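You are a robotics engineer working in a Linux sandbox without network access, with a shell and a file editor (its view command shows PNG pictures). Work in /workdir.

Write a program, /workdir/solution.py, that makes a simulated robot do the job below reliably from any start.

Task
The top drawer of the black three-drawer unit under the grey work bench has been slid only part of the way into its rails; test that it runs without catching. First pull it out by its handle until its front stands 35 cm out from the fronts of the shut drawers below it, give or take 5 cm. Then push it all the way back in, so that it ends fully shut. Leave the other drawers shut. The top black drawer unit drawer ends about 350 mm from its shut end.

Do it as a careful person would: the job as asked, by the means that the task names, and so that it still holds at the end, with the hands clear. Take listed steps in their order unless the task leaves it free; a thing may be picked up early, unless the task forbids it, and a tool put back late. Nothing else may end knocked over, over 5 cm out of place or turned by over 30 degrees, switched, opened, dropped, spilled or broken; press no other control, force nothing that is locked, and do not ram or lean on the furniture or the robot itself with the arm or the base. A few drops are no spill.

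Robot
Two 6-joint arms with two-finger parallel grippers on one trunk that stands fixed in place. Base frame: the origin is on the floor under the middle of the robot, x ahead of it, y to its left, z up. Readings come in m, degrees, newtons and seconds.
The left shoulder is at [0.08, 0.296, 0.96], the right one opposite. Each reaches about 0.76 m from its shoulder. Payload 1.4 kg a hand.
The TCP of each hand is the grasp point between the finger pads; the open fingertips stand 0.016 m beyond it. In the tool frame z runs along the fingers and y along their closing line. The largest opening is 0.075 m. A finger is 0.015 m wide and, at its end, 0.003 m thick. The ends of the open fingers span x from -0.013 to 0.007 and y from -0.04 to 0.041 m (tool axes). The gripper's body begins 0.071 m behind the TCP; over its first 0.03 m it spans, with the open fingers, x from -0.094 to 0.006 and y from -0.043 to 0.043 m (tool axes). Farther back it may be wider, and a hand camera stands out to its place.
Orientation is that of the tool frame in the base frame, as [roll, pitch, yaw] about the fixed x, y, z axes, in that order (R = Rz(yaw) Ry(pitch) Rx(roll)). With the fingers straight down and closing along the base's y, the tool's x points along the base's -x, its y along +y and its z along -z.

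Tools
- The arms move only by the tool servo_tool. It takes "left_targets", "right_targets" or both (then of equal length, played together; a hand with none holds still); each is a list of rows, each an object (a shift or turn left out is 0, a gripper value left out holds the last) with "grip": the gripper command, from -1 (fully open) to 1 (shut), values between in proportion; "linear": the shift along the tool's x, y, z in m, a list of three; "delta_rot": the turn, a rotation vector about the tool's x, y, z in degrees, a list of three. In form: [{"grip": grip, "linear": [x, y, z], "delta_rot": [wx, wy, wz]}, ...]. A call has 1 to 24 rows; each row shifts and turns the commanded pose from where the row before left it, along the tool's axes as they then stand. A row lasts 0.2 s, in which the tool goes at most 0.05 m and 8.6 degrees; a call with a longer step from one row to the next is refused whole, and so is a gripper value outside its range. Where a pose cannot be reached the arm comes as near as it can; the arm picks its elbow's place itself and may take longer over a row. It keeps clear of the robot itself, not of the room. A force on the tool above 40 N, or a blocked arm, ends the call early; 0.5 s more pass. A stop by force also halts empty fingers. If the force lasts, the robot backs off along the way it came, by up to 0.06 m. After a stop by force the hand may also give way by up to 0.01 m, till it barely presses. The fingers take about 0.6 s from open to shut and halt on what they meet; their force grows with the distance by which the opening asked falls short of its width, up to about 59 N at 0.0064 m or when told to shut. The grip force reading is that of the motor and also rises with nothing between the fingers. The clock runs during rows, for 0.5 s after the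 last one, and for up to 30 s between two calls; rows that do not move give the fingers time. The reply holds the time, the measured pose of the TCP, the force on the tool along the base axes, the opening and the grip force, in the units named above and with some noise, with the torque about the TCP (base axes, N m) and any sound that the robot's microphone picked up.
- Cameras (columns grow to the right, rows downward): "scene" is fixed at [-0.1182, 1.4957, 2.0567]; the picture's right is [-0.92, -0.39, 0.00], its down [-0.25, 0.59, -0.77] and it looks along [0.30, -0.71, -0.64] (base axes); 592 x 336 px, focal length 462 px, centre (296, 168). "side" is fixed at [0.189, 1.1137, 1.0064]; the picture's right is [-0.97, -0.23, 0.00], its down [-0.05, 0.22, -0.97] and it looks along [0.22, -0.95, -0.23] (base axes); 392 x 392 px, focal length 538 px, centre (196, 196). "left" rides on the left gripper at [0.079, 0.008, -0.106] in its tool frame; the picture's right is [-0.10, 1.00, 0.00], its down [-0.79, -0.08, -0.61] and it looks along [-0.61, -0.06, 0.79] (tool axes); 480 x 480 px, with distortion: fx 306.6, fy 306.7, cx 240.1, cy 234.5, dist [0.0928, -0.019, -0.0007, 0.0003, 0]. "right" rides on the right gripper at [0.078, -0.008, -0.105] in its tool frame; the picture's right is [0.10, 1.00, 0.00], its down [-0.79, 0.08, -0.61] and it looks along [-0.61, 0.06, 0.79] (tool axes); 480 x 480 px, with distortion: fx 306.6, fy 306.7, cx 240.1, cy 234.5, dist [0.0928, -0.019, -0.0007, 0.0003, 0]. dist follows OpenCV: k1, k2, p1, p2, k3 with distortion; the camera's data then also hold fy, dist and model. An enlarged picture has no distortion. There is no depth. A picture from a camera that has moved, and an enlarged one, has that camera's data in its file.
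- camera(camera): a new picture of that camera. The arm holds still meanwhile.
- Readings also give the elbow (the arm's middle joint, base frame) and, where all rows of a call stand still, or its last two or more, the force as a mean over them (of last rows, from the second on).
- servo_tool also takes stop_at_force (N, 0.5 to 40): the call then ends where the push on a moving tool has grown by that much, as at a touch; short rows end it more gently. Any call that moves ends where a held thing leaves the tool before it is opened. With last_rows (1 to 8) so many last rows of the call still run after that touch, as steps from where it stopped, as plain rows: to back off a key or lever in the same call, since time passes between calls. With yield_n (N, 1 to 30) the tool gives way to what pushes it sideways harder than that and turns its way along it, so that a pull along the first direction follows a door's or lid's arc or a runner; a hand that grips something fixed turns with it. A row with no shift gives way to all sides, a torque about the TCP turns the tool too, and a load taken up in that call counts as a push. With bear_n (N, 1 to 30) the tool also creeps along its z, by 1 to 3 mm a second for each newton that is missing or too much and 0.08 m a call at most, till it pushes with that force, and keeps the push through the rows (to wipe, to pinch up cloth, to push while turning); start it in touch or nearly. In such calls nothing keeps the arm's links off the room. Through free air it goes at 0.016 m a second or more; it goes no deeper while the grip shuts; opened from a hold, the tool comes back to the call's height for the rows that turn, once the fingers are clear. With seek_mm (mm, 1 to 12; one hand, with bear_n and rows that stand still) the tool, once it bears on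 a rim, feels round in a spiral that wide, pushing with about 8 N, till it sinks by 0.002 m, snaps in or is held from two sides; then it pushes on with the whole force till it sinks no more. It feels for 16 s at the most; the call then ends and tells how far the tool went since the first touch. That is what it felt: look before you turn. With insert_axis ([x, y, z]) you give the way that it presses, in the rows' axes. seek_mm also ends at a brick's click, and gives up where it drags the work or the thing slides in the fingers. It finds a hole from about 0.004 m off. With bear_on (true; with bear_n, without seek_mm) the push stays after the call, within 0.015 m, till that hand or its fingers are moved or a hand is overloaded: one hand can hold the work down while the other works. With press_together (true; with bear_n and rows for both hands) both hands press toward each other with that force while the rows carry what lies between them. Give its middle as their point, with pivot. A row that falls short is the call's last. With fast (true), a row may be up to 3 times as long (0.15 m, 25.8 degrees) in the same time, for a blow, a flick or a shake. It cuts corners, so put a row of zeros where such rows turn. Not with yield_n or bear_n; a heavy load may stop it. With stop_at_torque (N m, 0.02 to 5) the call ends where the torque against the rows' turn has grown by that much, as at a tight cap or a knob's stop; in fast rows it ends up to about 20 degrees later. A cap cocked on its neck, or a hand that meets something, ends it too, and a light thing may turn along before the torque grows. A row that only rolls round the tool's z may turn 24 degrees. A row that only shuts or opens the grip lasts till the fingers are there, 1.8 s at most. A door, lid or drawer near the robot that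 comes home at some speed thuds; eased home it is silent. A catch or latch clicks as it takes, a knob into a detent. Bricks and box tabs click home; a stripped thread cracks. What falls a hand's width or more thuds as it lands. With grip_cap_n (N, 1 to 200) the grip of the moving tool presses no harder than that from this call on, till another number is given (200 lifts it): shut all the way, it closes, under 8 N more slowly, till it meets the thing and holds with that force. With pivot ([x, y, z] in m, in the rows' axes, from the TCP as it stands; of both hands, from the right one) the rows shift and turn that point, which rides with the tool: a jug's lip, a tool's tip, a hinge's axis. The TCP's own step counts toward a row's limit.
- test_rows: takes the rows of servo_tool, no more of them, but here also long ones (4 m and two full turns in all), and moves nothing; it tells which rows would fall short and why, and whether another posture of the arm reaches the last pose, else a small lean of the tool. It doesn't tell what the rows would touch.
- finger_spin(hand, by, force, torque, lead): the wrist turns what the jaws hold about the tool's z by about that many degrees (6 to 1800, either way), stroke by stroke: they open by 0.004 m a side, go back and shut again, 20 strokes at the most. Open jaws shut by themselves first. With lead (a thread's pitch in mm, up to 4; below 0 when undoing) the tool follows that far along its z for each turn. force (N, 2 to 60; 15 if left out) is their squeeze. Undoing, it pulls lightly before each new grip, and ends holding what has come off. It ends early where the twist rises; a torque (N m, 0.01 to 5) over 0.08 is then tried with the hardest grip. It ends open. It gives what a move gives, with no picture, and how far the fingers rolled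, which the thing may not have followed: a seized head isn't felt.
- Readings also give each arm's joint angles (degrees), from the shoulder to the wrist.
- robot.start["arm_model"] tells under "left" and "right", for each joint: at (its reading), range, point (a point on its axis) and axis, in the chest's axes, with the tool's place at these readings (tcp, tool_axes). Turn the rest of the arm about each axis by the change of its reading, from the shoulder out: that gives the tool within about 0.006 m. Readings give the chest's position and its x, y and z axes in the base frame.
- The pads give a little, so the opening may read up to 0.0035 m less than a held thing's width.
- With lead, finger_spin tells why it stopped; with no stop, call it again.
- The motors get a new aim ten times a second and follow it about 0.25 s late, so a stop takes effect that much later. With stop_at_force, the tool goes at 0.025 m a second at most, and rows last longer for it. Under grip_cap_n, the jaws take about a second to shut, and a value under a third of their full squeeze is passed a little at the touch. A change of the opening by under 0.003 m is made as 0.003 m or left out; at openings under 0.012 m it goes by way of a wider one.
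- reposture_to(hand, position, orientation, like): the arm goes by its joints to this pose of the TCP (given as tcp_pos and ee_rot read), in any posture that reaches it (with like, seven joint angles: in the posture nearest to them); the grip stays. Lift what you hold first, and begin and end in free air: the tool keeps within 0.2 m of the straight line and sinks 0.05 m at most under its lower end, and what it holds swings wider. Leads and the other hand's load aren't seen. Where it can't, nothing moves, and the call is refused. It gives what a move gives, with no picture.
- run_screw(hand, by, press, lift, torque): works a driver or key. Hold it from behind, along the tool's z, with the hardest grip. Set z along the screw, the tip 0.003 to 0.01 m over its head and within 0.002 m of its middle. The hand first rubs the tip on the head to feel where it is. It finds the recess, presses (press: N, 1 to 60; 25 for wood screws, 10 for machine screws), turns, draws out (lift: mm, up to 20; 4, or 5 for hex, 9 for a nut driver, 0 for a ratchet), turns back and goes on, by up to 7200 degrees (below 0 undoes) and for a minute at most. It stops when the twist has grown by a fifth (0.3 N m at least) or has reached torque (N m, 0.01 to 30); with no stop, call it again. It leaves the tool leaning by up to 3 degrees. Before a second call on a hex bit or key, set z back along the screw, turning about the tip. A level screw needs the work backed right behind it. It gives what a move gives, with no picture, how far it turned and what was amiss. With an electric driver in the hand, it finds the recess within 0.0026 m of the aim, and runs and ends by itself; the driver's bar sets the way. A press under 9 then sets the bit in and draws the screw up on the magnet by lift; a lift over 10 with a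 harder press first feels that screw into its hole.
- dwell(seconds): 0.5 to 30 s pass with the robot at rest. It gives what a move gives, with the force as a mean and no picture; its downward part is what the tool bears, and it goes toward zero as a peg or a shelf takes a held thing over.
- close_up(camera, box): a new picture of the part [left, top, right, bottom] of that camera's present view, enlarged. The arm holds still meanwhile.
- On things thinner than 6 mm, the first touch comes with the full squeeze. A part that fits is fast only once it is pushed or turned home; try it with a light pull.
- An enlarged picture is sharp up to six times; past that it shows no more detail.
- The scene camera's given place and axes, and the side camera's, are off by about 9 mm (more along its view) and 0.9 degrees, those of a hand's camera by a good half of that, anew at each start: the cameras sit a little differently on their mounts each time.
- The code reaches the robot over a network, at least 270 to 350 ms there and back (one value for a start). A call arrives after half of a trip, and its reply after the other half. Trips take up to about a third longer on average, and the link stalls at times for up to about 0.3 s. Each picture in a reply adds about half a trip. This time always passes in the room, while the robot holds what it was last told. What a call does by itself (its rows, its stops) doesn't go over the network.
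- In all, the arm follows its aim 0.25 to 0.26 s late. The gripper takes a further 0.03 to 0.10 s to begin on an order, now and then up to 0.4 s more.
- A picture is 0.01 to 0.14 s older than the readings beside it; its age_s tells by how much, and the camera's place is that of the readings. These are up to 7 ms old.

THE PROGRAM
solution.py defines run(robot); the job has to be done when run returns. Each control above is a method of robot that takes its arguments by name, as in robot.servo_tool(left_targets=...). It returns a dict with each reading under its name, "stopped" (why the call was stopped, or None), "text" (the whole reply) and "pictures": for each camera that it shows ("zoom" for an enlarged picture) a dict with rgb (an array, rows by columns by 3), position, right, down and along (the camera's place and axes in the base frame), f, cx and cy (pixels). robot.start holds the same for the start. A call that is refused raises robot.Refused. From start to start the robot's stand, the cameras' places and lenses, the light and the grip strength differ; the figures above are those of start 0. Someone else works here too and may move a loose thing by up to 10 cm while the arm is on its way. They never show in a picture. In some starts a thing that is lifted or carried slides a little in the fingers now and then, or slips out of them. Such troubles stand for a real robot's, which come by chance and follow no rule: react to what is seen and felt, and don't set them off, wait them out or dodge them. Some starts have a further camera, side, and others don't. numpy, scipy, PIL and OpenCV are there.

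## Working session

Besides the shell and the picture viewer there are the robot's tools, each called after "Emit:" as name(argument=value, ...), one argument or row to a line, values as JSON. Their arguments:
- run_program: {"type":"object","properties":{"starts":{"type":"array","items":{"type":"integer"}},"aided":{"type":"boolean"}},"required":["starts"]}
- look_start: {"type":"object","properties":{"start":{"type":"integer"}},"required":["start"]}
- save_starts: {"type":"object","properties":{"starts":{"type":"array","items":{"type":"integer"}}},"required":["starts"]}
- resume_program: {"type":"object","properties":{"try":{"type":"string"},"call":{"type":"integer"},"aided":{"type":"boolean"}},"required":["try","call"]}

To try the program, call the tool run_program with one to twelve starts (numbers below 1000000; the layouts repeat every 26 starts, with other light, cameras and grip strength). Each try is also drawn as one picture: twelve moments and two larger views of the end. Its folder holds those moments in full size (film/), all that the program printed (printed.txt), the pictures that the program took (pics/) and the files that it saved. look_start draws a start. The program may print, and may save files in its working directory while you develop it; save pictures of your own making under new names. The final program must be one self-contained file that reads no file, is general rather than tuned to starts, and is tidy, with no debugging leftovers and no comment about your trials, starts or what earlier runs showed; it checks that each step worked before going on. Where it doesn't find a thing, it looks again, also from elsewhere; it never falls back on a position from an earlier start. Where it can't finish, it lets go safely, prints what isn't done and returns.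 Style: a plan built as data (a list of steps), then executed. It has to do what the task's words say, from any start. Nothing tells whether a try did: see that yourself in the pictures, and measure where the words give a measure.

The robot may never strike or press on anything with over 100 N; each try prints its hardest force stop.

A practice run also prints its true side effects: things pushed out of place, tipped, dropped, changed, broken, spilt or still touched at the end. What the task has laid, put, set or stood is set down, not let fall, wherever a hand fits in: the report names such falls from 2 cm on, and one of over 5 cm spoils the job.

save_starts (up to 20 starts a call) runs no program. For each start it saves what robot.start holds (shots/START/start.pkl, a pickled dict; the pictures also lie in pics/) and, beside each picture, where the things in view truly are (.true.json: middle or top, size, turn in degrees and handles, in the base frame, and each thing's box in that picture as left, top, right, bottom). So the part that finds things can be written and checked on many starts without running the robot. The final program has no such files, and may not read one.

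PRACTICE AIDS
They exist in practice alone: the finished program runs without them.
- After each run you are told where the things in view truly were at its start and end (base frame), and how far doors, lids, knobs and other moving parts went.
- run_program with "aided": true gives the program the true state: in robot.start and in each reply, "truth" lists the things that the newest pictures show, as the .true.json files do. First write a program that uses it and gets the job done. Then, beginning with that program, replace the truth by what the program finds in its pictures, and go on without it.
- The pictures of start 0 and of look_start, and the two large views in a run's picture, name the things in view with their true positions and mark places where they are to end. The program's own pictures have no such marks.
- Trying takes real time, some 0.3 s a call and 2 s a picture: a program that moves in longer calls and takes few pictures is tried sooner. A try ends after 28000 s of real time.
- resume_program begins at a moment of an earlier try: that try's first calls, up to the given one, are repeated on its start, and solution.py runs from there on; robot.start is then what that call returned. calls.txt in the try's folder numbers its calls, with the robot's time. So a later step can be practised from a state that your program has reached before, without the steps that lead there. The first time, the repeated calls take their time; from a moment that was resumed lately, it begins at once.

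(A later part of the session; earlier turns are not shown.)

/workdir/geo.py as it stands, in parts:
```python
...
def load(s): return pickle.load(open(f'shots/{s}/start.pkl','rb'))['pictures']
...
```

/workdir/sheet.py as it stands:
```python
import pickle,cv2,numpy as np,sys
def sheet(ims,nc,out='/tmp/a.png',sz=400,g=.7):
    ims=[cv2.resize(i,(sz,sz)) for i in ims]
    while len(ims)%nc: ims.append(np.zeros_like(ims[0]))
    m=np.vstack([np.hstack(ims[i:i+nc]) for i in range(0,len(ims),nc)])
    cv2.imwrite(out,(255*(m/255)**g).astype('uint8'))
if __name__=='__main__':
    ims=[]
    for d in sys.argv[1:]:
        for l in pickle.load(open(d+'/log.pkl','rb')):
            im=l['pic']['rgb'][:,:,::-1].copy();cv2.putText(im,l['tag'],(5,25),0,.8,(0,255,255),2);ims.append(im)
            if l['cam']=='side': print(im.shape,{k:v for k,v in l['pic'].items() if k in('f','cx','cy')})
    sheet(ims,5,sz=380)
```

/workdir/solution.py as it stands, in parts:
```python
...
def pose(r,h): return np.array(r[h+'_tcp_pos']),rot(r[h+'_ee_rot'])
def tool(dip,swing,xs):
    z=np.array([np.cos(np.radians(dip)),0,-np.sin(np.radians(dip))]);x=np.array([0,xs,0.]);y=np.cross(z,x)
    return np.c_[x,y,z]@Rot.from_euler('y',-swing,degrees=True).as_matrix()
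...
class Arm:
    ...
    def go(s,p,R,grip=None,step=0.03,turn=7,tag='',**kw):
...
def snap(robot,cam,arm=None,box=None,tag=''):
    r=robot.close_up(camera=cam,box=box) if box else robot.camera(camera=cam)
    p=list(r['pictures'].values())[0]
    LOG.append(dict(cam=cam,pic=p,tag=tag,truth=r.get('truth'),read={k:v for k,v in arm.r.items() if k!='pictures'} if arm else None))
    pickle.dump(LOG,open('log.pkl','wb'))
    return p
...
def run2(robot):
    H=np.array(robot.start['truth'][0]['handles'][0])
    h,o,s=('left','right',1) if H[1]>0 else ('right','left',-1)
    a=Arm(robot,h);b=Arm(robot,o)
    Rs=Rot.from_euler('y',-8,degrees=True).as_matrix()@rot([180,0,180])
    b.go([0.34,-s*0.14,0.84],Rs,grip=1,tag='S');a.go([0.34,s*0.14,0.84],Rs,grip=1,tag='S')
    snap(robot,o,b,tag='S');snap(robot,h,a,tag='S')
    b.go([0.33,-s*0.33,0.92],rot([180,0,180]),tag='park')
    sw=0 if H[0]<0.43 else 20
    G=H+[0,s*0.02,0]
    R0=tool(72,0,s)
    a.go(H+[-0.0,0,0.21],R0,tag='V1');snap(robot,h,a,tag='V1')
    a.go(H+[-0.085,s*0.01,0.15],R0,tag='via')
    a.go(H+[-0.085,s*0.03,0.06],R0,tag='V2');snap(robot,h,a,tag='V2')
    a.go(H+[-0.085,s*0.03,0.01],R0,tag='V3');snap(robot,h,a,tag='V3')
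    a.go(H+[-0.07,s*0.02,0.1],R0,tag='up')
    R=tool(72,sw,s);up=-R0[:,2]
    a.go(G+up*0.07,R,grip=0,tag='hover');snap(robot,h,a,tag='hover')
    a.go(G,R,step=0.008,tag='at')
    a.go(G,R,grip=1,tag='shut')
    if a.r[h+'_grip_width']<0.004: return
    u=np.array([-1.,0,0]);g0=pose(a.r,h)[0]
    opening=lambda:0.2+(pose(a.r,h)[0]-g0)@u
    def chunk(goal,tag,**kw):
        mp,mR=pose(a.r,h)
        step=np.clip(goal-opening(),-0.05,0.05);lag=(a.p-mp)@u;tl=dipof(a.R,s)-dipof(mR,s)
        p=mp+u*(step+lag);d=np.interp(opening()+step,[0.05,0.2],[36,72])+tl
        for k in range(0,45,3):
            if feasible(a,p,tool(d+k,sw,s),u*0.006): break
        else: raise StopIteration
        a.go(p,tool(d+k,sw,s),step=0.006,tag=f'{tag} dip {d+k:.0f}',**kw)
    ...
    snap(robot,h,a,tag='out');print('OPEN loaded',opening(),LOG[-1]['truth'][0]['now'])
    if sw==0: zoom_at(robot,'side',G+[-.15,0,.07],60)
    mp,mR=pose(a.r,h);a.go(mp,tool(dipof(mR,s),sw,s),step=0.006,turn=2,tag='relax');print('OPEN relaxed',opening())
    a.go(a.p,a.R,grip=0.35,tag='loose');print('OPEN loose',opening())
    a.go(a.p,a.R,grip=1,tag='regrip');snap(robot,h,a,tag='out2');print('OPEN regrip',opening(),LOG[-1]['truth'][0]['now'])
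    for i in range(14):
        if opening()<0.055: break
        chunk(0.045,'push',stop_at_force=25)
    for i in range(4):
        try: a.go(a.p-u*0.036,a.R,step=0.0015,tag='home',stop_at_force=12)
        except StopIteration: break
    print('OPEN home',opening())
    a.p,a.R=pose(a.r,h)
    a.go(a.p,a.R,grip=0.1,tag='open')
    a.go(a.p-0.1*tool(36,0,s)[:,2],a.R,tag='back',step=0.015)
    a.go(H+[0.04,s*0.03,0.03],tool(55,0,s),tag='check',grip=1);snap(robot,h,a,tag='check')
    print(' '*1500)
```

```bash
cd /workdir; sed -n '9,34p' runs/007_start2/printed.txt | cut -c1-190;  sed -n '14,32p' runs/007_start7/printed.txt | cut -c1-190; grep OPEN runs/007_start1[23]/printed.txt; python3 - <<'E'
from sheet import *
ims=[]
for s in (2,7,12,13):
    for l in pickle.load(open(f'runs/007_start{s}/log.pkl','rb')):
        if l['tag'] in('S','V1','V2','V3','hover'): ims.append(l['pic']['rgb'][:,:,::-1])
        if l['cam']=='side': cv2.imwrite(f'/tmp/side{s}.png',l['pic']['rgb'][:,:,::-1])
sheet(ims,6,sz=320)
sheet([cv2.imread(f'/tmp/side{s}.png') for s in (2,7)],2,'/tmp/b.png',500)
E
```

```text
hover 18.4 p [ 0.3396 -0.0498  0.6576] err [-1.  0.  3.] [-0.3 -0.1 -0.3] F [-2.7, -3.6, 4.1] w 0.038 0.1 [ 52.  56.   0. 110.   4. 104. -39.] None {}
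at 21.6 p [ 0.361  -0.049   0.5914] err [-1.  1.  3.] [-0.4 -0.1 -0.3] F [-1.5, -1.5, 4.7] w 0.038 0.1 [ 50.  70.   0.  99.  -1. 104. -41.] None {}
shut 22.8 p [ 0.3603 -0.0478  0.5905] err [-2.  2.  3.] [ 0.4  0.1 -1.2] F [-1.5, 1.7, 3.6] w 0.0119 59.2 [ 50.  70.   0. 100.  -1. 104. -40.] None {}
every row is in reach
pull dip 72 25.8 p [ 0.3274 -0.0455  0.5907] err [15.  2.  0.] [ 1.5 -2.3 -1. ] F [5.1, -1.4, 0.2] w 0.0119 59.5 [ 54.  68.   0. 107.  -8. 106. -36.] None {}
pull dip 77 29.0 p [ 0.2829 -0.0455  0.5909] err [21.  0.  0.] [ 0.3 -5.  -1.3] F [5.3, 1.4, -3.6] w 0.0119 58.9 [ 60.  67.   0. 111.  -6. 105. -30.] None {}
pull dip 92 33.6 p [ 0.2451 -0.0466  0.5925] err [33. -1.  2.] [-0.9 -8.5 -1.2] F [5.2, -1.4, 0.6] w 0.0116 59.2 [ 61.  65.   0. 110.   3.  96. -28.] None {}
pull dip 105 39.0 p [ 0.2061 -0.0471  0.5938] err [31. -1.  1.] [-1.  -7.9 -1.2] F [5.2, -3.9, 3.0] w 0.0116 59.4 [ 61.  66.   0. 108.  10.  84. -28.] None {}
OPEN loaded 0.3542 0.35
relax 42.0 p [ 0.208  -0.0472  0.5937] err [ 2. -0. -0.] [-0.6 -0.6 -1.4] F [1.2, 3.0, 0.3] w 0.0116 59.2 [ 61.  65.   0. 108.   9.  85. -28.] None {}
OPEN relaxed 0.35230000000000006
loose 43.2 p [ 0.2062 -0.0479  0.594 ] err [ 0. -1.  0.] [-0.5 -0.7 -0.8] F [0.0, 0.3, -1.2] w 0.0246 0.1 [ 61.  65.   0. 109.   9.  85. -28.] None {}
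OPEN loose 0.3541
regrip 44.5 p [ 0.2098 -0.0475  0.5938] err [ 4. -0.  0.] [-0.2 -1.1 -1.2] F [1.8, 1.0, 0.0] w 0.0119 58.2 [ 61.  65.   0. 109.   8.  85. -28.] None {}
OPEN regrip 0.35050000000000003 0.348
push dip 79 48.8 p [ 0.2305 -0.0476  0.5926] err [-26.  -0.  -1.] [ 0.4  6.4 -1.7] F [-2.7, 1.9, 1.8] w 0.0119 59.2 [ 62.  64.   0. 112.   1.  94. -27.] None {}
push dip 66 51.8 p [ 0.2848 -0.0479  0.5906] err [-21.  -0.  -2.] [ 0.6  4.9 -1.6] F [-6.1, -0.9, 6.3] w 0.0119 59.1 [ 60.  67.   0. 112.  -8. 107. -30.] None {}
push dip 67 55.1 p [ 0.3409 -0.0477  0.5903] err [-15.   0.  -0.] [ 0.5  2.7 -1.5] F [-6.1, -2.4, 5.7] w 0.0119 59.3 [ 53.  69.   0. 104.  -6. 106. -37.] None {}
push dip 62 58.2 p [ 0.3885 -0.0482  0.5897] err [-18.  -1.  -1.] [ 0.2  3.6 -1.7] F [-6.4, -0.2, 6.2] w 0.0119 59.0 [ 49.  72.   0.  97.  -6. 108. -42.] None {}
push dip 50 61.4 p [ 0.4426 -0.0481  0.5881] err [-13.   0.  -2.] [ 0.5  2.8 -1.5] F [-5.8, -1.0, 5.9] w 0.0116 59.1 [ 46.  77.   0.  94. -18. 117. -48.] None {}
push dip 37 64.5 p [ 0.4974 -0.0478  0.5869] err [-9.  0. -1.] [ 0.9  1.3 -1.6] F [-3.9, -0.3, 3.8] w 0.0119 59.1 [ 44.  86.   0.  85. -32. 123. -57.] None {}
push dip 35 66.5 p [ 0.5164 -0.0478  0.5864] err [-8.  0. -0.] [ 1.   0.6 -1.7] F [-9.6, -5.7, 10.2] w 0.0116 58.9 [ 43.  89.   0.  81. -35. 124. -60.] None {}
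home 73.2 p [ 0.5589 -0.0461  0.5869] err [-1.  2.  0.] [ 1.8  0.2 -0.6] F [-2.6, -2.1, 2.8] w 0.0116 58.6 [ 39.  92.   0.  70. -31. 121. -63.] None {}
home 74.8 p [ 0.5601 -0.047   0.587 ] err [-36.   1.   0.] [ 1.7  0.1 -1. ] F [-2.2, -1.3, 3.8] w 0.0116 59.5 [ 39.  93.   0.  70. -31. 121. -63.] stopped in row 4 (right hand): the force on
OPEN home 0.00019999999999997797
open 76.0 p [ 0.5601 -0.0464  0.5871] err [0. 1. 0.] [ 0.  -0.   0.1] F [-0.8, -0.7, 1.2] w 0.0336 0.0 [ 39.  93.   0.  70. -31. 121. -63.] None {}
pull dip 74 29.6 p [0.3294 0.0357 0.5889] err [17. -1. -1.] [-0.9 -3.8  0.5] F [2.1, 2.7, 0.6] w 0.0119 55.1 [ 55.  69.   0. 103.  -4. 106. -36.] None {}
pull dip 76 32.6 p [0.2801 0.0349 0.5888] err [18. -1. -0.] [-0.6 -4.1  0.6] F [4.5, -0.3, -0.5] w 0.0119 54.9 [ 61.  68.   0. 109.  -6. 106. -29.] None {}
pull dip 85 35.6 p [0.2617 0.0348 0.5882] err [24. -0. -1.] [ 0.  -6.4  0.4] F [3.7, 2.3, 1.3] w 0.0117 55.4 [ 61.  67.   0. 108.   0. 100. -29.] None {}
pull dip 87 37.9 p [0.2578 0.0347 0.5884] err [26. -0.  0.] [-0.1 -7.1  0.4] F [3.6, 1.4, 0.5] w 0.0117 55.5 [ 61.  67.   0. 107.   1.  98. -29.] None {}
OPEN loaded 0.35000000000000003 0.3412
relax 40.7 p [0.2601 0.035  0.5885] err [2. 0. 0.] [ 0.1 -0.6  0.5] F [1.2, 0.1, 0.1] w 0.0117 55.4 [ 61.  67.   0. 107.   1.  99. -29.] None {}
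OPEN relaxed 0.3477
loose 41.9 p [0.2594 0.0348 0.5884] err [2. 0. 0.] [ 0.1 -0.6  0.4] F [0.8, -0.1, 0.3] w 0.0246 0.1 [ 61.  67.   0. 107.   1.  99. -29.] None {}
OPEN loose 0.3484
regrip 43.2 p [0.2599 0.0347 0.5881] err [ 2.  0. -0.] [-0.2 -0.8  0.3] F [0.9, -2.5, -0.3] w 0.0117 55.3 [ 61.  67.   0. 108.   0.  99. -29.] None {}
OPEN regrip 0.3479 0.3414
push dip 73 46.8 p [0.2828 0.0378 0.5882] err [-25.   3.   0.] [0.1 5.8 0.8] F [-4.8, 1.0, 5.4] w 0.0117 54.5 [ 58.  68.   0. 105.   1. 100. -32.] None {}
push dip 66 49.9 p [0.335  0.0388 0.5881] err [-23.   1.  -0.] [0.1 5.2 1. ] F [-3.9, 0.0, 6.9] w 0.0117 54.8 [ 54.  70.   0. 101.  -2. 105. -36.] None {}
push dip 67 53.2 p [0.3902 0.0398 0.5884] err [-18.   1.   0.] [0.1 3.4 1. ] F [-9.3, 4.5, 7.5] w 0.0117 54.9 [ 48.  73.   0.  92.   2. 105. -43.] None {}
push dip 61 56.4 p [0.4397 0.0409 0.5885] err [-18.   1.   0.] [0.5 3.6 1.3] F [-7.0, 1.4, 7.7] w 0.0117 55.0 [ 45.  76.   0.  85.   1. 108. -47.] None {}
push dip 49 59.5 p [0.4971 0.0421 0.589 ] err [-11.   1.   0.] [-0.   2.1  1.8] F [-6.5, 4.0, 7.7] w 0.0114 55.0 [ 42.  82.   0.  80. -12. 116. -53.] None {}
push dip 36 62.6 p [0.5518 0.0429 0.5903] err [-6.  1.  1.] [-0.5  0.5  2.3] F [-6.8, 0.9, 7.8] w 0.0112 54.9 [ 40.  91.   0.  70. -25. 122. -61.] None {}
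push dip 35 64.1 p [0.5608 0.0431 0.5906] err [-8.  0.  0.] [-0.5  0.5  2.3] F [-8.4, 1.9, 7.5] w 0.0112 55.1 [ 40.  92.   0.  67. -25. 122. -62.] None {}
home 67.0 p [0.5744 0.0423 0.5914] err [-30.  -1.   1.] [-0.6  0.2  2.4] F [4.4, -3.7, -4.1] w 0.0112 54.9 [ 39.  94.   0.  63. -23. 122. -63.] stopped in row 10 (left hand): the force on th
runs/007_start12/printed.txt:OPEN loaded 0.3544 0.3482
runs/007_start12/printed.txt:OPEN relaxed 0.3521
runs/007_start12/printed.txt:OPEN loose 0.35250000000000004
runs/007_start12/printed.txt:OPEN regrip 0.3521 0.3483
runs/007_start12/printed.txt:OPEN home -0.0009000000000000119
runs/007_start13/printed.txt:OPEN loaded 0.353 0.3457
runs/007_start13/printed.txt:OPEN relaxed 0.3516
runs/007_start13/printed.txt:OPEN loose 0.3533
runs/007_start13/printed.txt:OPEN regrip 0.3518 0.3459
runs/007_start13/printed.txt:OPEN home -0.0039000000000000146
```

View /tmp/a.png

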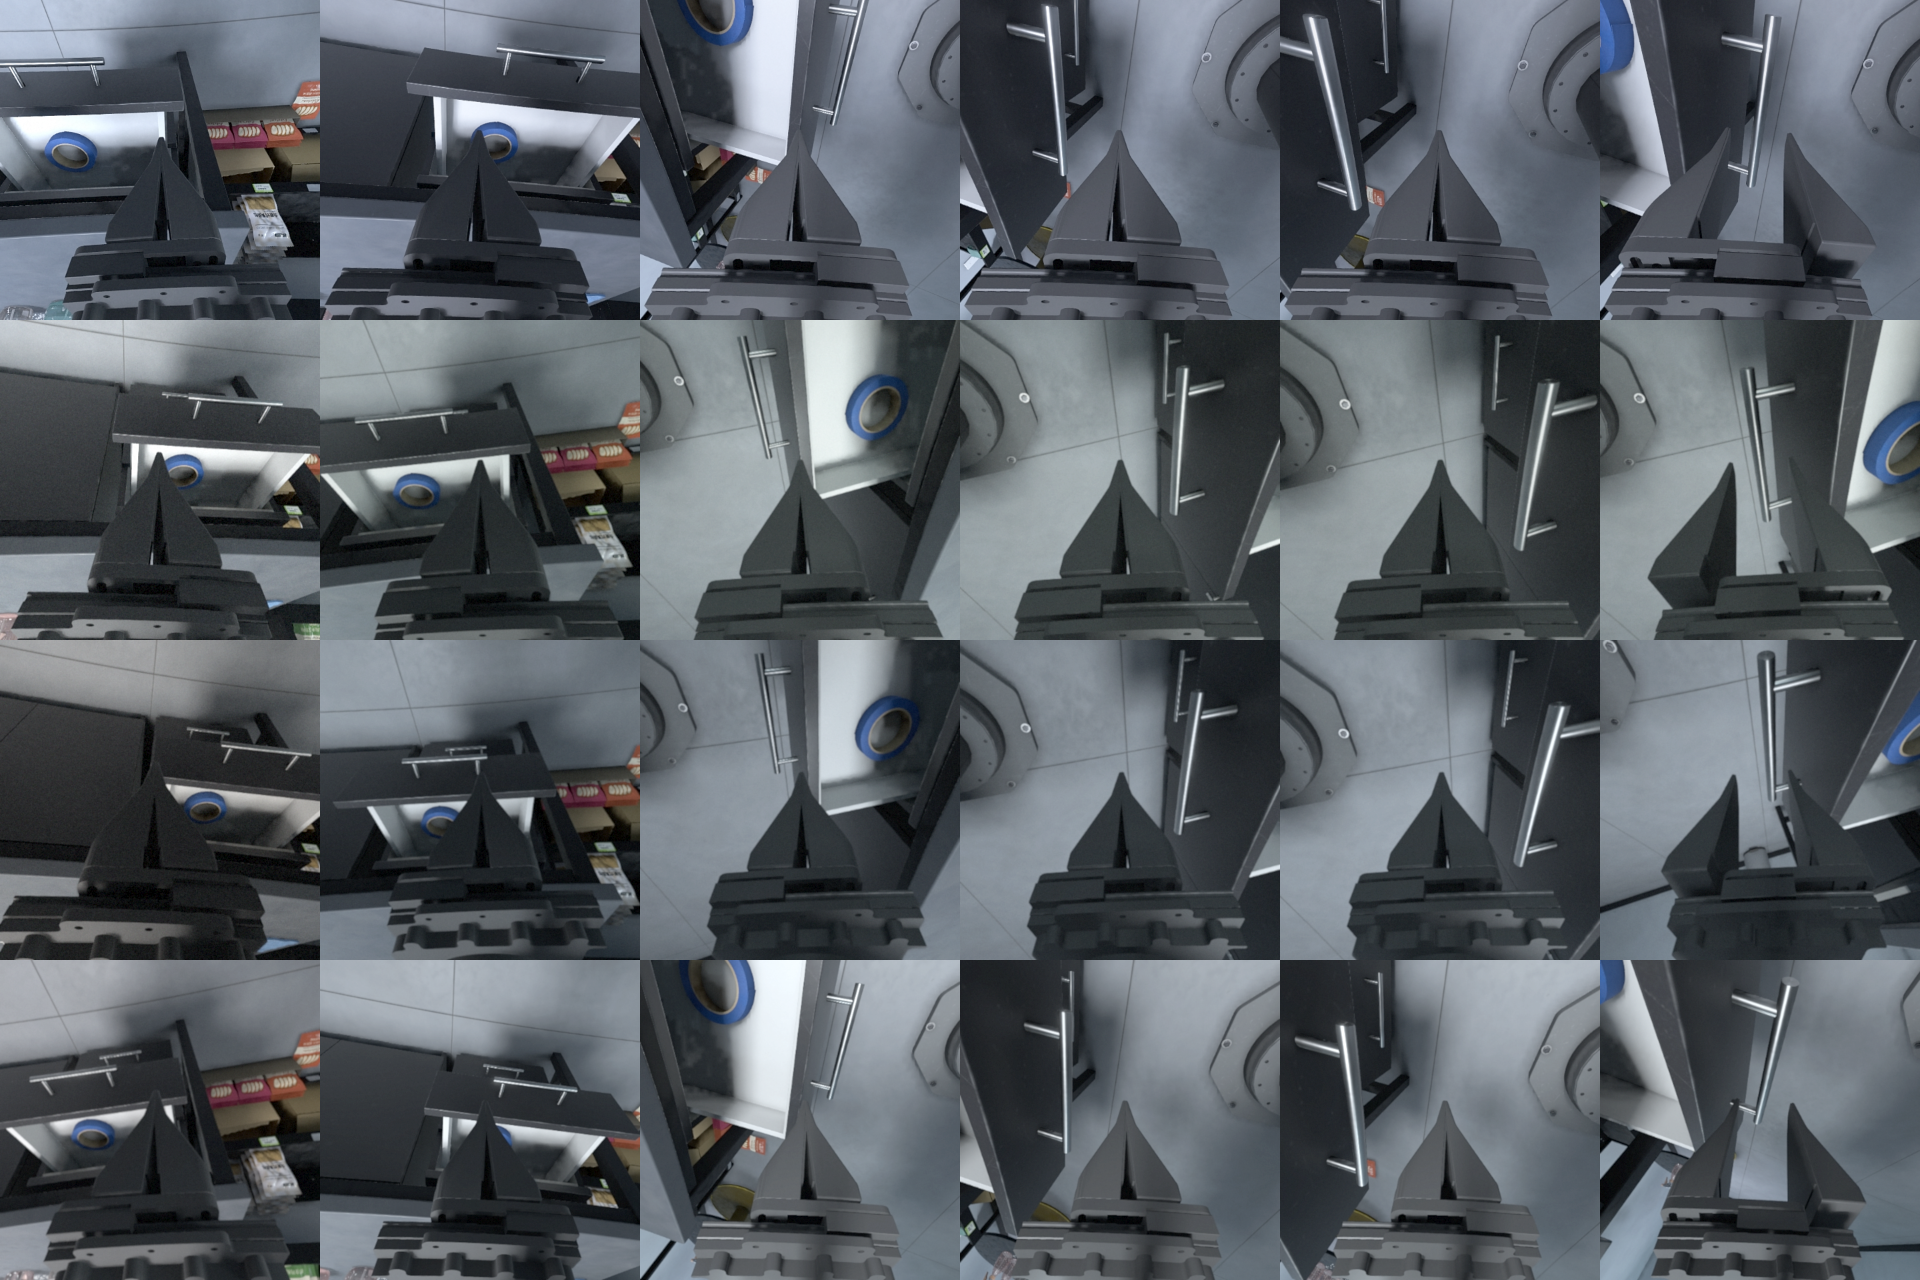

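View /tmp/b.png

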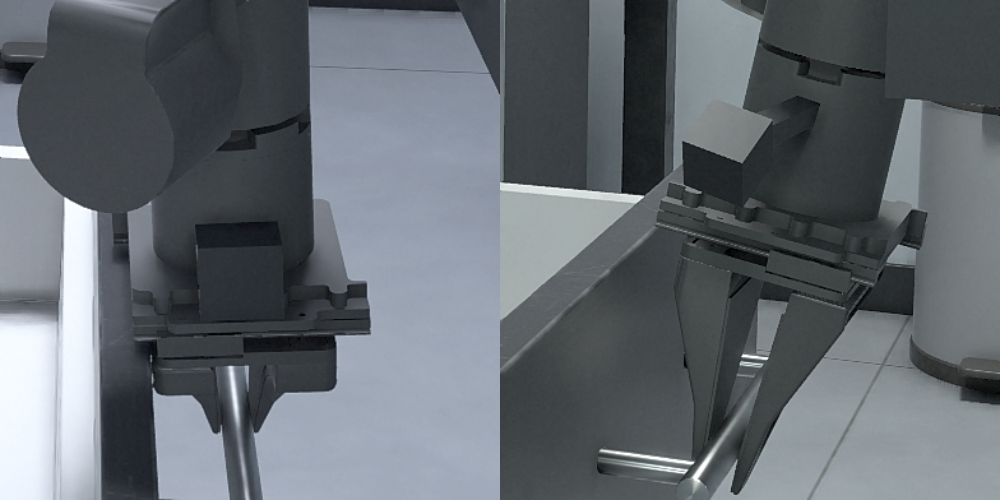

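```bash
cd /workdir; cat > vis.py <<'E'
from collections import namedtuple
import cv2
import numpy as np
from scipy import ndimage

BAR_LENGTH, BAR_RADIUS, POST_SPAN = 0.160, 0.006, 0.128
Sighting = namedtuple("Sighting", "eye ends score")


def project(picture, points):
    """Pixel columns and rows of base-frame points."""
    rays = points - picture["position"]
    depth = np.maximum(rays @ picture["along"], 1e-3)
    x = np.clip(rays @ picture["right"] / depth, -1.3, 1.3)
    y = np.clip(rays @ picture["down"] / depth, -1.3, 1.3)
    k1, k2, p1, p2, k3 = picture.get("dist", np.zeros(5))
    r2 = x * x + y * y
    gain = 1 + r2 * (k1 + r2 * (k2 + r2 * k3))
    u = x * gain + 2 * p1 * x * y + p2 * (r2 + 2 * x * x)
    v = y * gain + 2 * p2 * x * y + p1 * (r2 + 2 * y * y)
    return picture["cx"] + picture["f"] * u, picture["cy"] + picture.get("fy", picture["f"]) * v


def plan_view(picture, shade, origin, yaw, xs, ys):
    """The picture laid on the level plane through origin, and where that is in view."""
    c, s = np.cos(yaw), np.sin(yaw)
    points = origin + xs[:, None, None] * [c, s, 0] + ys[None, :, None] * [-s, c, 0]
    u, v = (a.astype(np.float32) for a in project(picture, points))
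    seen = (u >= 0) & (u <= shade.shape[1] - 1) & (v >= 0) & (v <= 0.72 * shade.shape[0])
    return cv2.remap(shade, u, v, cv2.INTER_LINEAR, borderMode=cv2.BORDER_REPLICATE), seen


def ridges(image, axis):
    """How clearly each cell is a thin bright line across this axis, from 0 to 1."""
    rise = [image - np.maximum(np.roll(image, k, axis), np.roll(image, -k, axis)) for k in (2, 4)]
    rise = np.maximum(np.maximum(*rise), 0)
    return rise / (rise + 0.25)


def match_handle(picture, shade, low, high):
    """Best fit of a bar on two posts with its middle in a box: score, middle and yaw."""
    cell, rim = 0.0025, 0.11
    half, post = round(BAR_LENGTH / 2 / cell), round(POST_SPAN / 2 / cell)
    xs = np.arange(low[0] - 0.04, high[0] + 0.04, cell)
    ys = np.arange(low[1] - rim, high[1] + rim, cell)
    inside = np.outer((xs >= low[0]) & (xs <= high[0]), (ys >= low[1]) & (ys <= high[1]))
    eye_z = picture["position"][2]
    best = (0.0, None, None)
    for drop in np.exp(np.arange(np.log(max(eye_z - high[2], 0.06)), np.log(eye_z - low[2]), 0.03)):
        blur = max(0.6, 0.4 * cell * picture["f"] / drop)
        view, seen = plan_view(picture, cv2.GaussianBlur(shade, (0, 0), blur), np.array([0, 0, eye_z - drop]), 0, xs, ys)
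        bars = ndimage.maximum_filter1d(ridges(cv2.blur(view, (5, 1)), 0), 3, 0) * seen
        posts = ndimage.maximum_filter1d(ridges(cv2.blur(view, (1, 3)), 1), 3, 1) * seen
        i, j = np.nonzero(inside & (bars > 0.25))
        if not len(i):
            continue
        for slope in np.arange(-0.21, 0.22, 0.03):
            def at(layer, back, along):
                return layer[np.minimum(i + round(back - slope * along), len(xs) - 1), j + along]
            bar = np.mean([at(bars, 0, k) for k in range(2 - half, half - 1, 4)], 0)
            legs = np.min([np.mean([at(posts, b, k) for b in (6, 8, 10)], 0) for k in (-post, post)], 0)
            beyond = np.mean([at(bars, 0, k) for k in (-half - 8, -half - 4, half + 4, half + 8)], 0)
            score = np.sqrt(np.maximum(bar - 0.7 * beyond, 0) * legs)
            score *= at(seen, 0, -half - 2) & at(seen, 0, half + 2)
            k = np.argmax(score)
            if score[k] > best[0]:
                best = (float(score[k]), np.array([xs[i[k]], ys[j[k]], eye_z - drop]), np.arctan(slope))
    return best


def trace_ends(picture, shade, middle, yaw):
    """Sharpens a match to the two ends of the bar, on the level plane of the match."""
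    cell = 0.0005
    xs, ys = np.arange(-60, 61) * cell, np.arange(-200, 201) * cell
    sight = (middle - picture["position"])[[0, 2]]
    rim = round(BAR_RADIUS * np.linalg.norm(sight) / abs(sight[1]) / cell)
    view, _ = plan_view(picture, shade, middle, yaw, xs, ys)
    shifts = []
    for side in (-1, 1):
        edge = np.abs(ndimage.gaussian_filter1d(view[:, np.abs(ys - side * 0.038) < 0.015].mean(1), 1.5, order=1))
        shifts.append(xs[np.argmax(np.roll(edge, rim) * np.roll(edge, -rim) * (np.abs(xs) < 0.8 * rim * cell))])
    middle = middle + np.mean(shifts) * np.array([np.cos(yaw), np.sin(yaw), 0])
    yaw -= np.clip((shifts[1] - shifts[0]) / 0.076, -0.04, 0.04)
    view, _ = plan_view(picture, shade, middle, yaw, xs[np.abs(xs) < 0.55 * rim * cell], ys)
    edge = np.abs(ndimage.gaussian_filter(np.exp(view), 2, order=(0, 1))).mean(0)
    reach = [ys[np.argmax(edge * (np.abs(ys - side * BAR_LENGTH / 2) < 0.012))] for side in (-1, 1)]
    return middle + np.outer(reach, [-np.sin(yaw), np.cos(yaw), 0])


def find_handle(picture, low, high):
    shade = np.log(picture["rgb"].astype(np.float32).mean(2) + 10)
    score, middle, yaw = match_handle(picture, shade, low, high)
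    if middle is None:
        return None
    return Sighting(picture["position"], trace_ends(picture, shade, middle, yaw), score)


def place(s):
    """Middle of the bar from one sighting, ranged by its length."""
    mid = s.ends.mean(0) - s.eye
    mid *= BAR_LENGTH / np.linalg.norm(s.ends[1] - s.ends[0])
    radial = mid * [1, 0, 1]
    return s.eye + mid + BAR_RADIUS * radial / np.linalg.norm(radial)
E
cat > ev.py <<'E'
import pickle,sys,time
from vis import *
from sheet import sheet
np.set_printoptions(precision=1,suppress=True)
def draw(pic,s,im,col):
    u,v=project(pic,s.ends)
    for a,b in zip(u,v): cv2.circle(im,(int(a*16),int(b*16)),40,col,1,cv2.LINE_AA,4)
ims=[]
for d in sys.argv[1:]:
    L=pickle.load(open(d+'/log.pkl','rb'));H=np.array(L[1]['truth'][0]['handles'][0])
    for l in L:
        if l['tag'] not in('S','V1','V2','V3','hover'):continue
        p=l['pic'];im=p['rgb'][:,:,::-1].copy();t=time.time()
        s=find_handle(p,[.25,-.25,.48],[.62,.25,.70]) if l['tag']=='S' else find_handle(p,H-.05,H+.05)
        out=f"{d[-7:]} {l['tag']:5} {l['cam']:5}"
        if s: 
            e=s.ends[1]-s.ends[0]
            out+=f" {s.score:.2f} {(place(s)-H)*1000} yaw {np.degrees(np.arctan2(-e[0],e[1])):.1f} len {np.linalg.norm(e)*1000:.0f}";draw(p,s,im,(0,0,255))
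        if l['tag']in('V2','V3'):
            s=find_handle(p,H+[0,-.08,-.5],H+[.4,.08,-.12])
            if s: out+=f" LOW {s.score:.2f} {(place(s)-H)*1000}";draw(p,s,im,(0,255,0))
        print(out,f'{time.time()-t:.1f}s');ims.append(im)
sheet(ims,6,sz=320)
E
python3 ev.py runs/007_start{2,7,12,13}
```

```text
_start2 S     left  0.72 [  8.2  -2.9 -18.8] yaw 1.7 len 154 0.2s
_start2 S     right 0.73 [-2.3 -6.9 18.2] yaw -1.3 len 166 0.2s
_start2 V1    right 0.47 [ -0.7  15.2 -22.7] yaw -0.6 len 167 0.0s
_start2 V2    right 0.82 [ -6.6 -11.3   7.7] yaw -0.0 len 168 LOW 0.28 [ 322.3  105.5 -478.6] 0.2s
_start2 V3    right 0.79 [-12.9 -11.6  10.6] yaw 2.3 len 174 LOW 0.31 [ 119.    20.6 -115.1] 0.3s
_start2 hover right 0.75 [-2.6 -8.6 10.8] yaw -1.7 len 170 0.1s
_start7 S     right 0.75 [-13.7 -27.4  -2.6] yaw 1.2 len 166 0.2s
_start7 S     left  0.68 [ 16.1 -11.7  -2.2] yaw 7.4 len 157 0.2s
_start7 V1    left  0.51 [ -5.3 -16.8  22.6] yaw 0.2 len 162 0.0s
_start7 V2    left  0.75 [-15.5  -8.7  18.8] yaw 1.9 len 162 LOW 0.78 [ 174.1  -27.3 -371.2] 0.2s
_start7 V3    left  0.75 [-21.3  -4.1  17. ] yaw 3.4 len 165 LOW 0.79 [ 173.3  -25.  -372.9] 0.3s
_start7 hover left  0.67 [  6.1 -27.2   1.4] yaw 0.6 len 151 0.1s
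start12 S     right 0.81 [-31.  -17.   18.5] yaw -2.9 len 166 0.2s
start12 S     left  0.81 [ 4.  -6.  17.7] yaw -2.3 len 161 0.2s
start12 V1    left  0.54 [ 14.2 -13.8  14.8] yaw -0.6 len 168 0.0s
start12 V2    left  0.75 [ -2.4 -13.4  13.9] yaw -1.3 len 165 LOW 0.79 [ 211.9  -22.7 -364.1] 0.2s
start12 V3    left  0.76 [ -5.2 -13.3   9.7] yaw -2.3 len 159 LOW 0.80 [ 208.2  -21.6 -366.7] 0.3s
start12 hover left  0.58 [ 4.9 -5.9 12. ] yaw -0.6 len 175 0.1s
start13 S     left  0.78 [-16.2   4.   17.9] yaw 2.3 len 166 0.2s
start13 S     right 0.81 [ 8.1  4.4 22.4] yaw -3.3 len 163 0.2s
start13 V1    right 0.68 [ 0.6 21.6 15.6] yaw -2.5 len 163 0.0s
start13 V2    right 0.78 [-13.1  11.6   8.6] yaw -1.3 len 160 LOW 0.40 [ 158.6   13.2 -304.6] 0.2s
start13 V3    right 0.78 [-20.3   7.5  12.8] yaw -2.1 len 174 LOW 0.79 [ 186.8   18.3 -371.9] 0.3s
start13 hover right 0.59 [-6.4 10.4 14.3] yaw -2.7 len 174 0.1s
```

View /tmp/a.png

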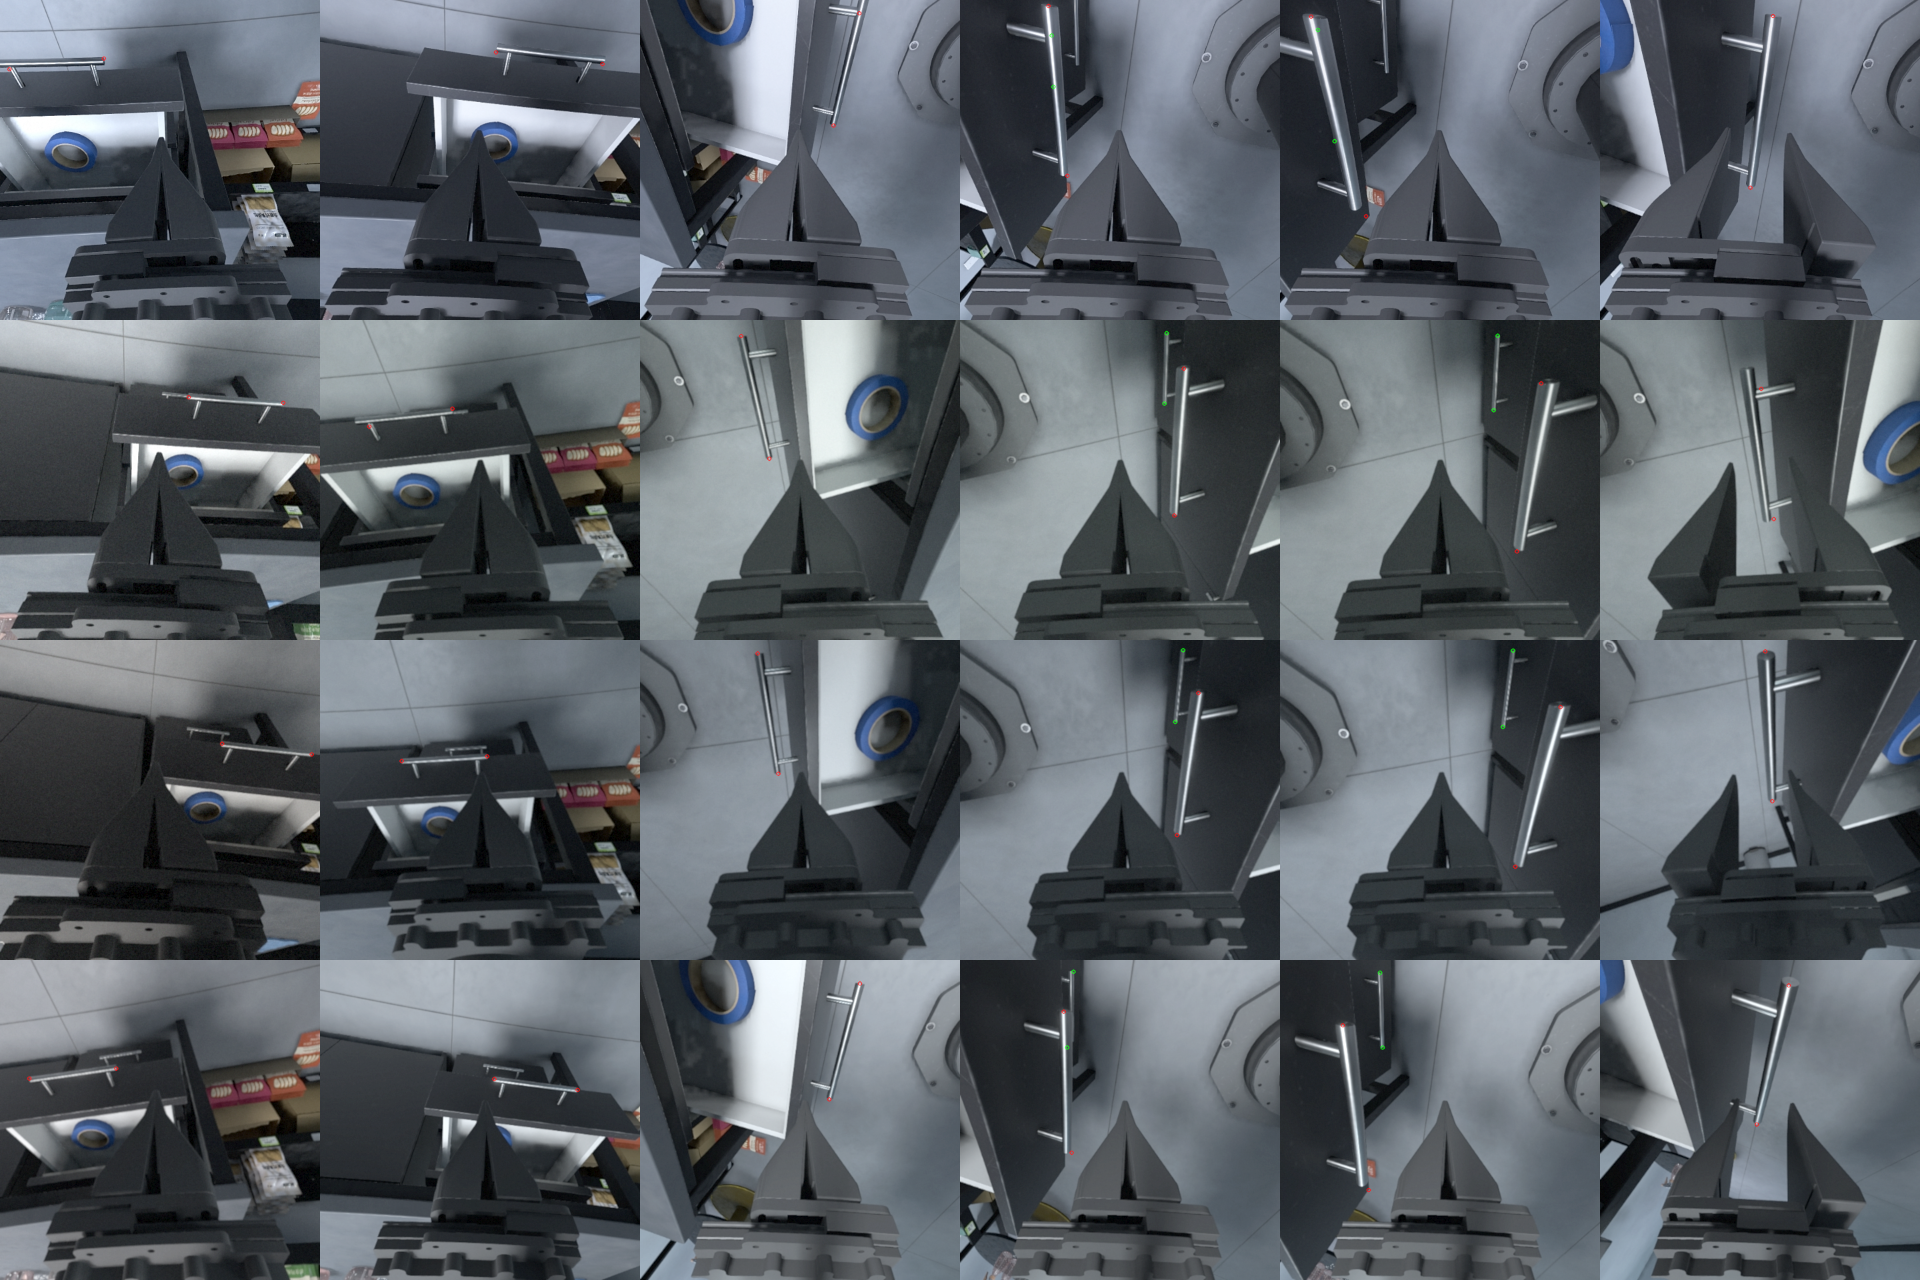

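```bash
cd /workdir; cat > ev2.py <<'E'
import pickle,sys,time
from vis import *
ims=[]
for d in sys.argv[1:]:
    L=pickle.load(open(d+'/log.pkl','rb'));H=np.array(L[1]['truth'][0]['handles'][0])
    col=[]
    for l in L:
        if l['tag'] not in('V1','V3','hover'):continue
        p=l['pic']
        for box in [(H-.05,H+.05)]+([(H+[0,-.08,-.5],H+[.4,.08,-.12])] if l['tag']=='V3' else []):
            s=find_handle(p,*box);e=s.ends[1]-s.ends[0];k=np.linalg.norm(e)/.16
            v,_=plan_view(p,p['rgb'].mean(2).astype('float32'),s.ends.mean(0),np.arctan2(-e[0],e[1]),np.arange(-30,100)*.0005*k,np.arange(-200,201)*.0005*k)
            v=cv2.cvtColor((255*(v/255)**.7).astype('uint8'),cv2.COLOR_GRAY2BGR)
            for c in(40,360): v[:12,c]=(0,0,255)
            for c in(72,328): v[-12:,c]=(0,255,0)
            v[30,:25]=v[30,-25:]=(0,0,255)
            col.append(v)
    ims.append(np.vstack(col))
cv2.imwrite('/tmp/b.png',np.hstack(ims))
E
python3 ev2.py runs/007_start{2,7,12,13}
```

```text
(no output)
```

View /tmp/b.png

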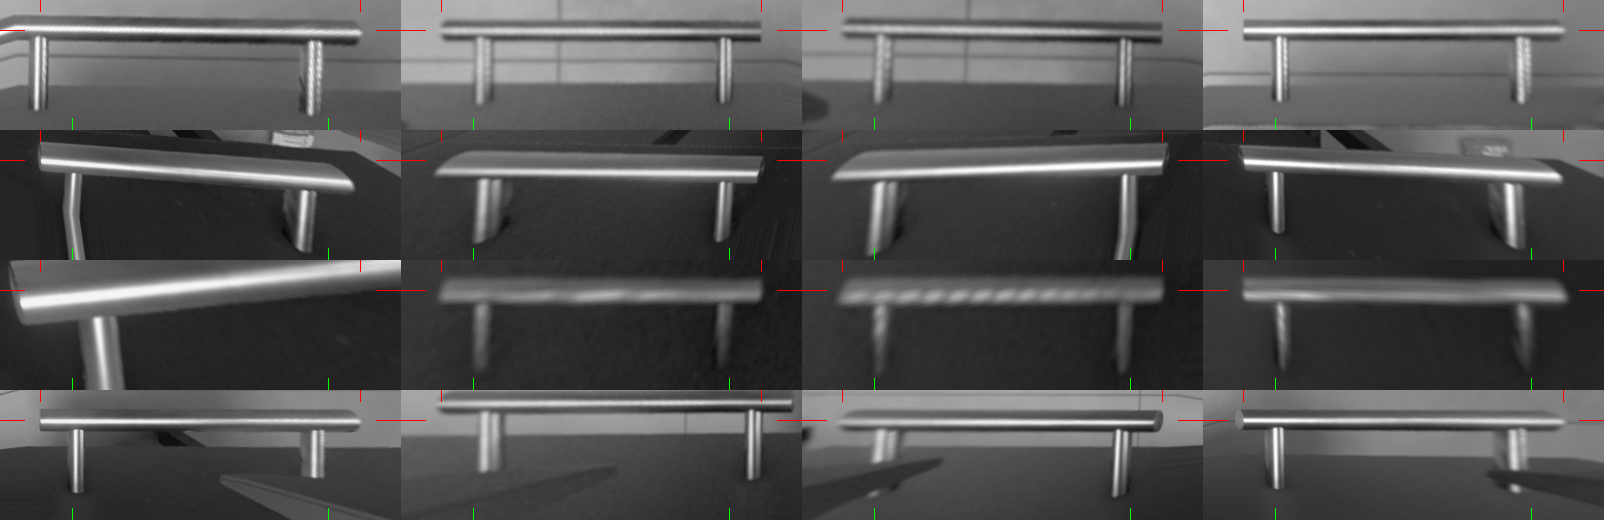

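```bash
cd /workdir; python3 - <<'E'
s=open('solution.py').read()
i=s.index("    a.go(H+[-0.0,0,0.21]");j=s.index("    R=tool(72,sw,s)")
s=s[:i]+"""    RL=tool(72,-12,s);up=-R0[:,2];V=H+[0,s*0.03,0]
    for k,d in enumerate((0.32,0.19,0.08)):
        a.go(V+up*d,RL,tag=f'A{k}',grip=-0.6);snap(robot,h,a,tag=f'A{k}')
    a.go(V+[-0.085,0,0.08],RL,tag='via',grip=1)
    a.go(V+[-0.085,0,0.0],RL,tag='B0');snap(robot,h,a,tag='B0')
    a.go(V+[-0.085,0,-0.05],RL,tag='B1');snap(robot,h,a,tag='B1')
    a.go(V+[-0.085,0,0.08],RL,tag='up')
"""+s[j:]
s=s.replace("G+up*0.07","G+up*0.05").replace("range(0,45,3)","range(0,45,2)").replace("u*0.006","u*0.003").replace("else 20\n","else 25\n")
s=s.replace("s*0.14,0.84","s*0.12,0.86")
i=s.index("    for i in range(4):\n        try");j=s.index("    print('OPEN home'")
s=s[:i]+"""    click=False
    for i in range(8):
        before=opening()
        try: a.go(a.p-u*0.012,a.R,step=0.0015,tag='home',stop_at_force=18)
        except StopIteration: a.p=a.p+u*((pose(a.r,h)[0]-a.p)@u)
        click|='click' in a.r.get('heard','')
        if click and a.r['stopped']: break
"""+s[j:]
s=s.replace("a.go(H+[0.04,s*0.03,0.03],tool(55,0,s)","a.go(H+[0.06,s*0.03,0.045],tool(58,-12,s)")
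open('solution.py','w').write(s)
E
```

```text
(no output)
```

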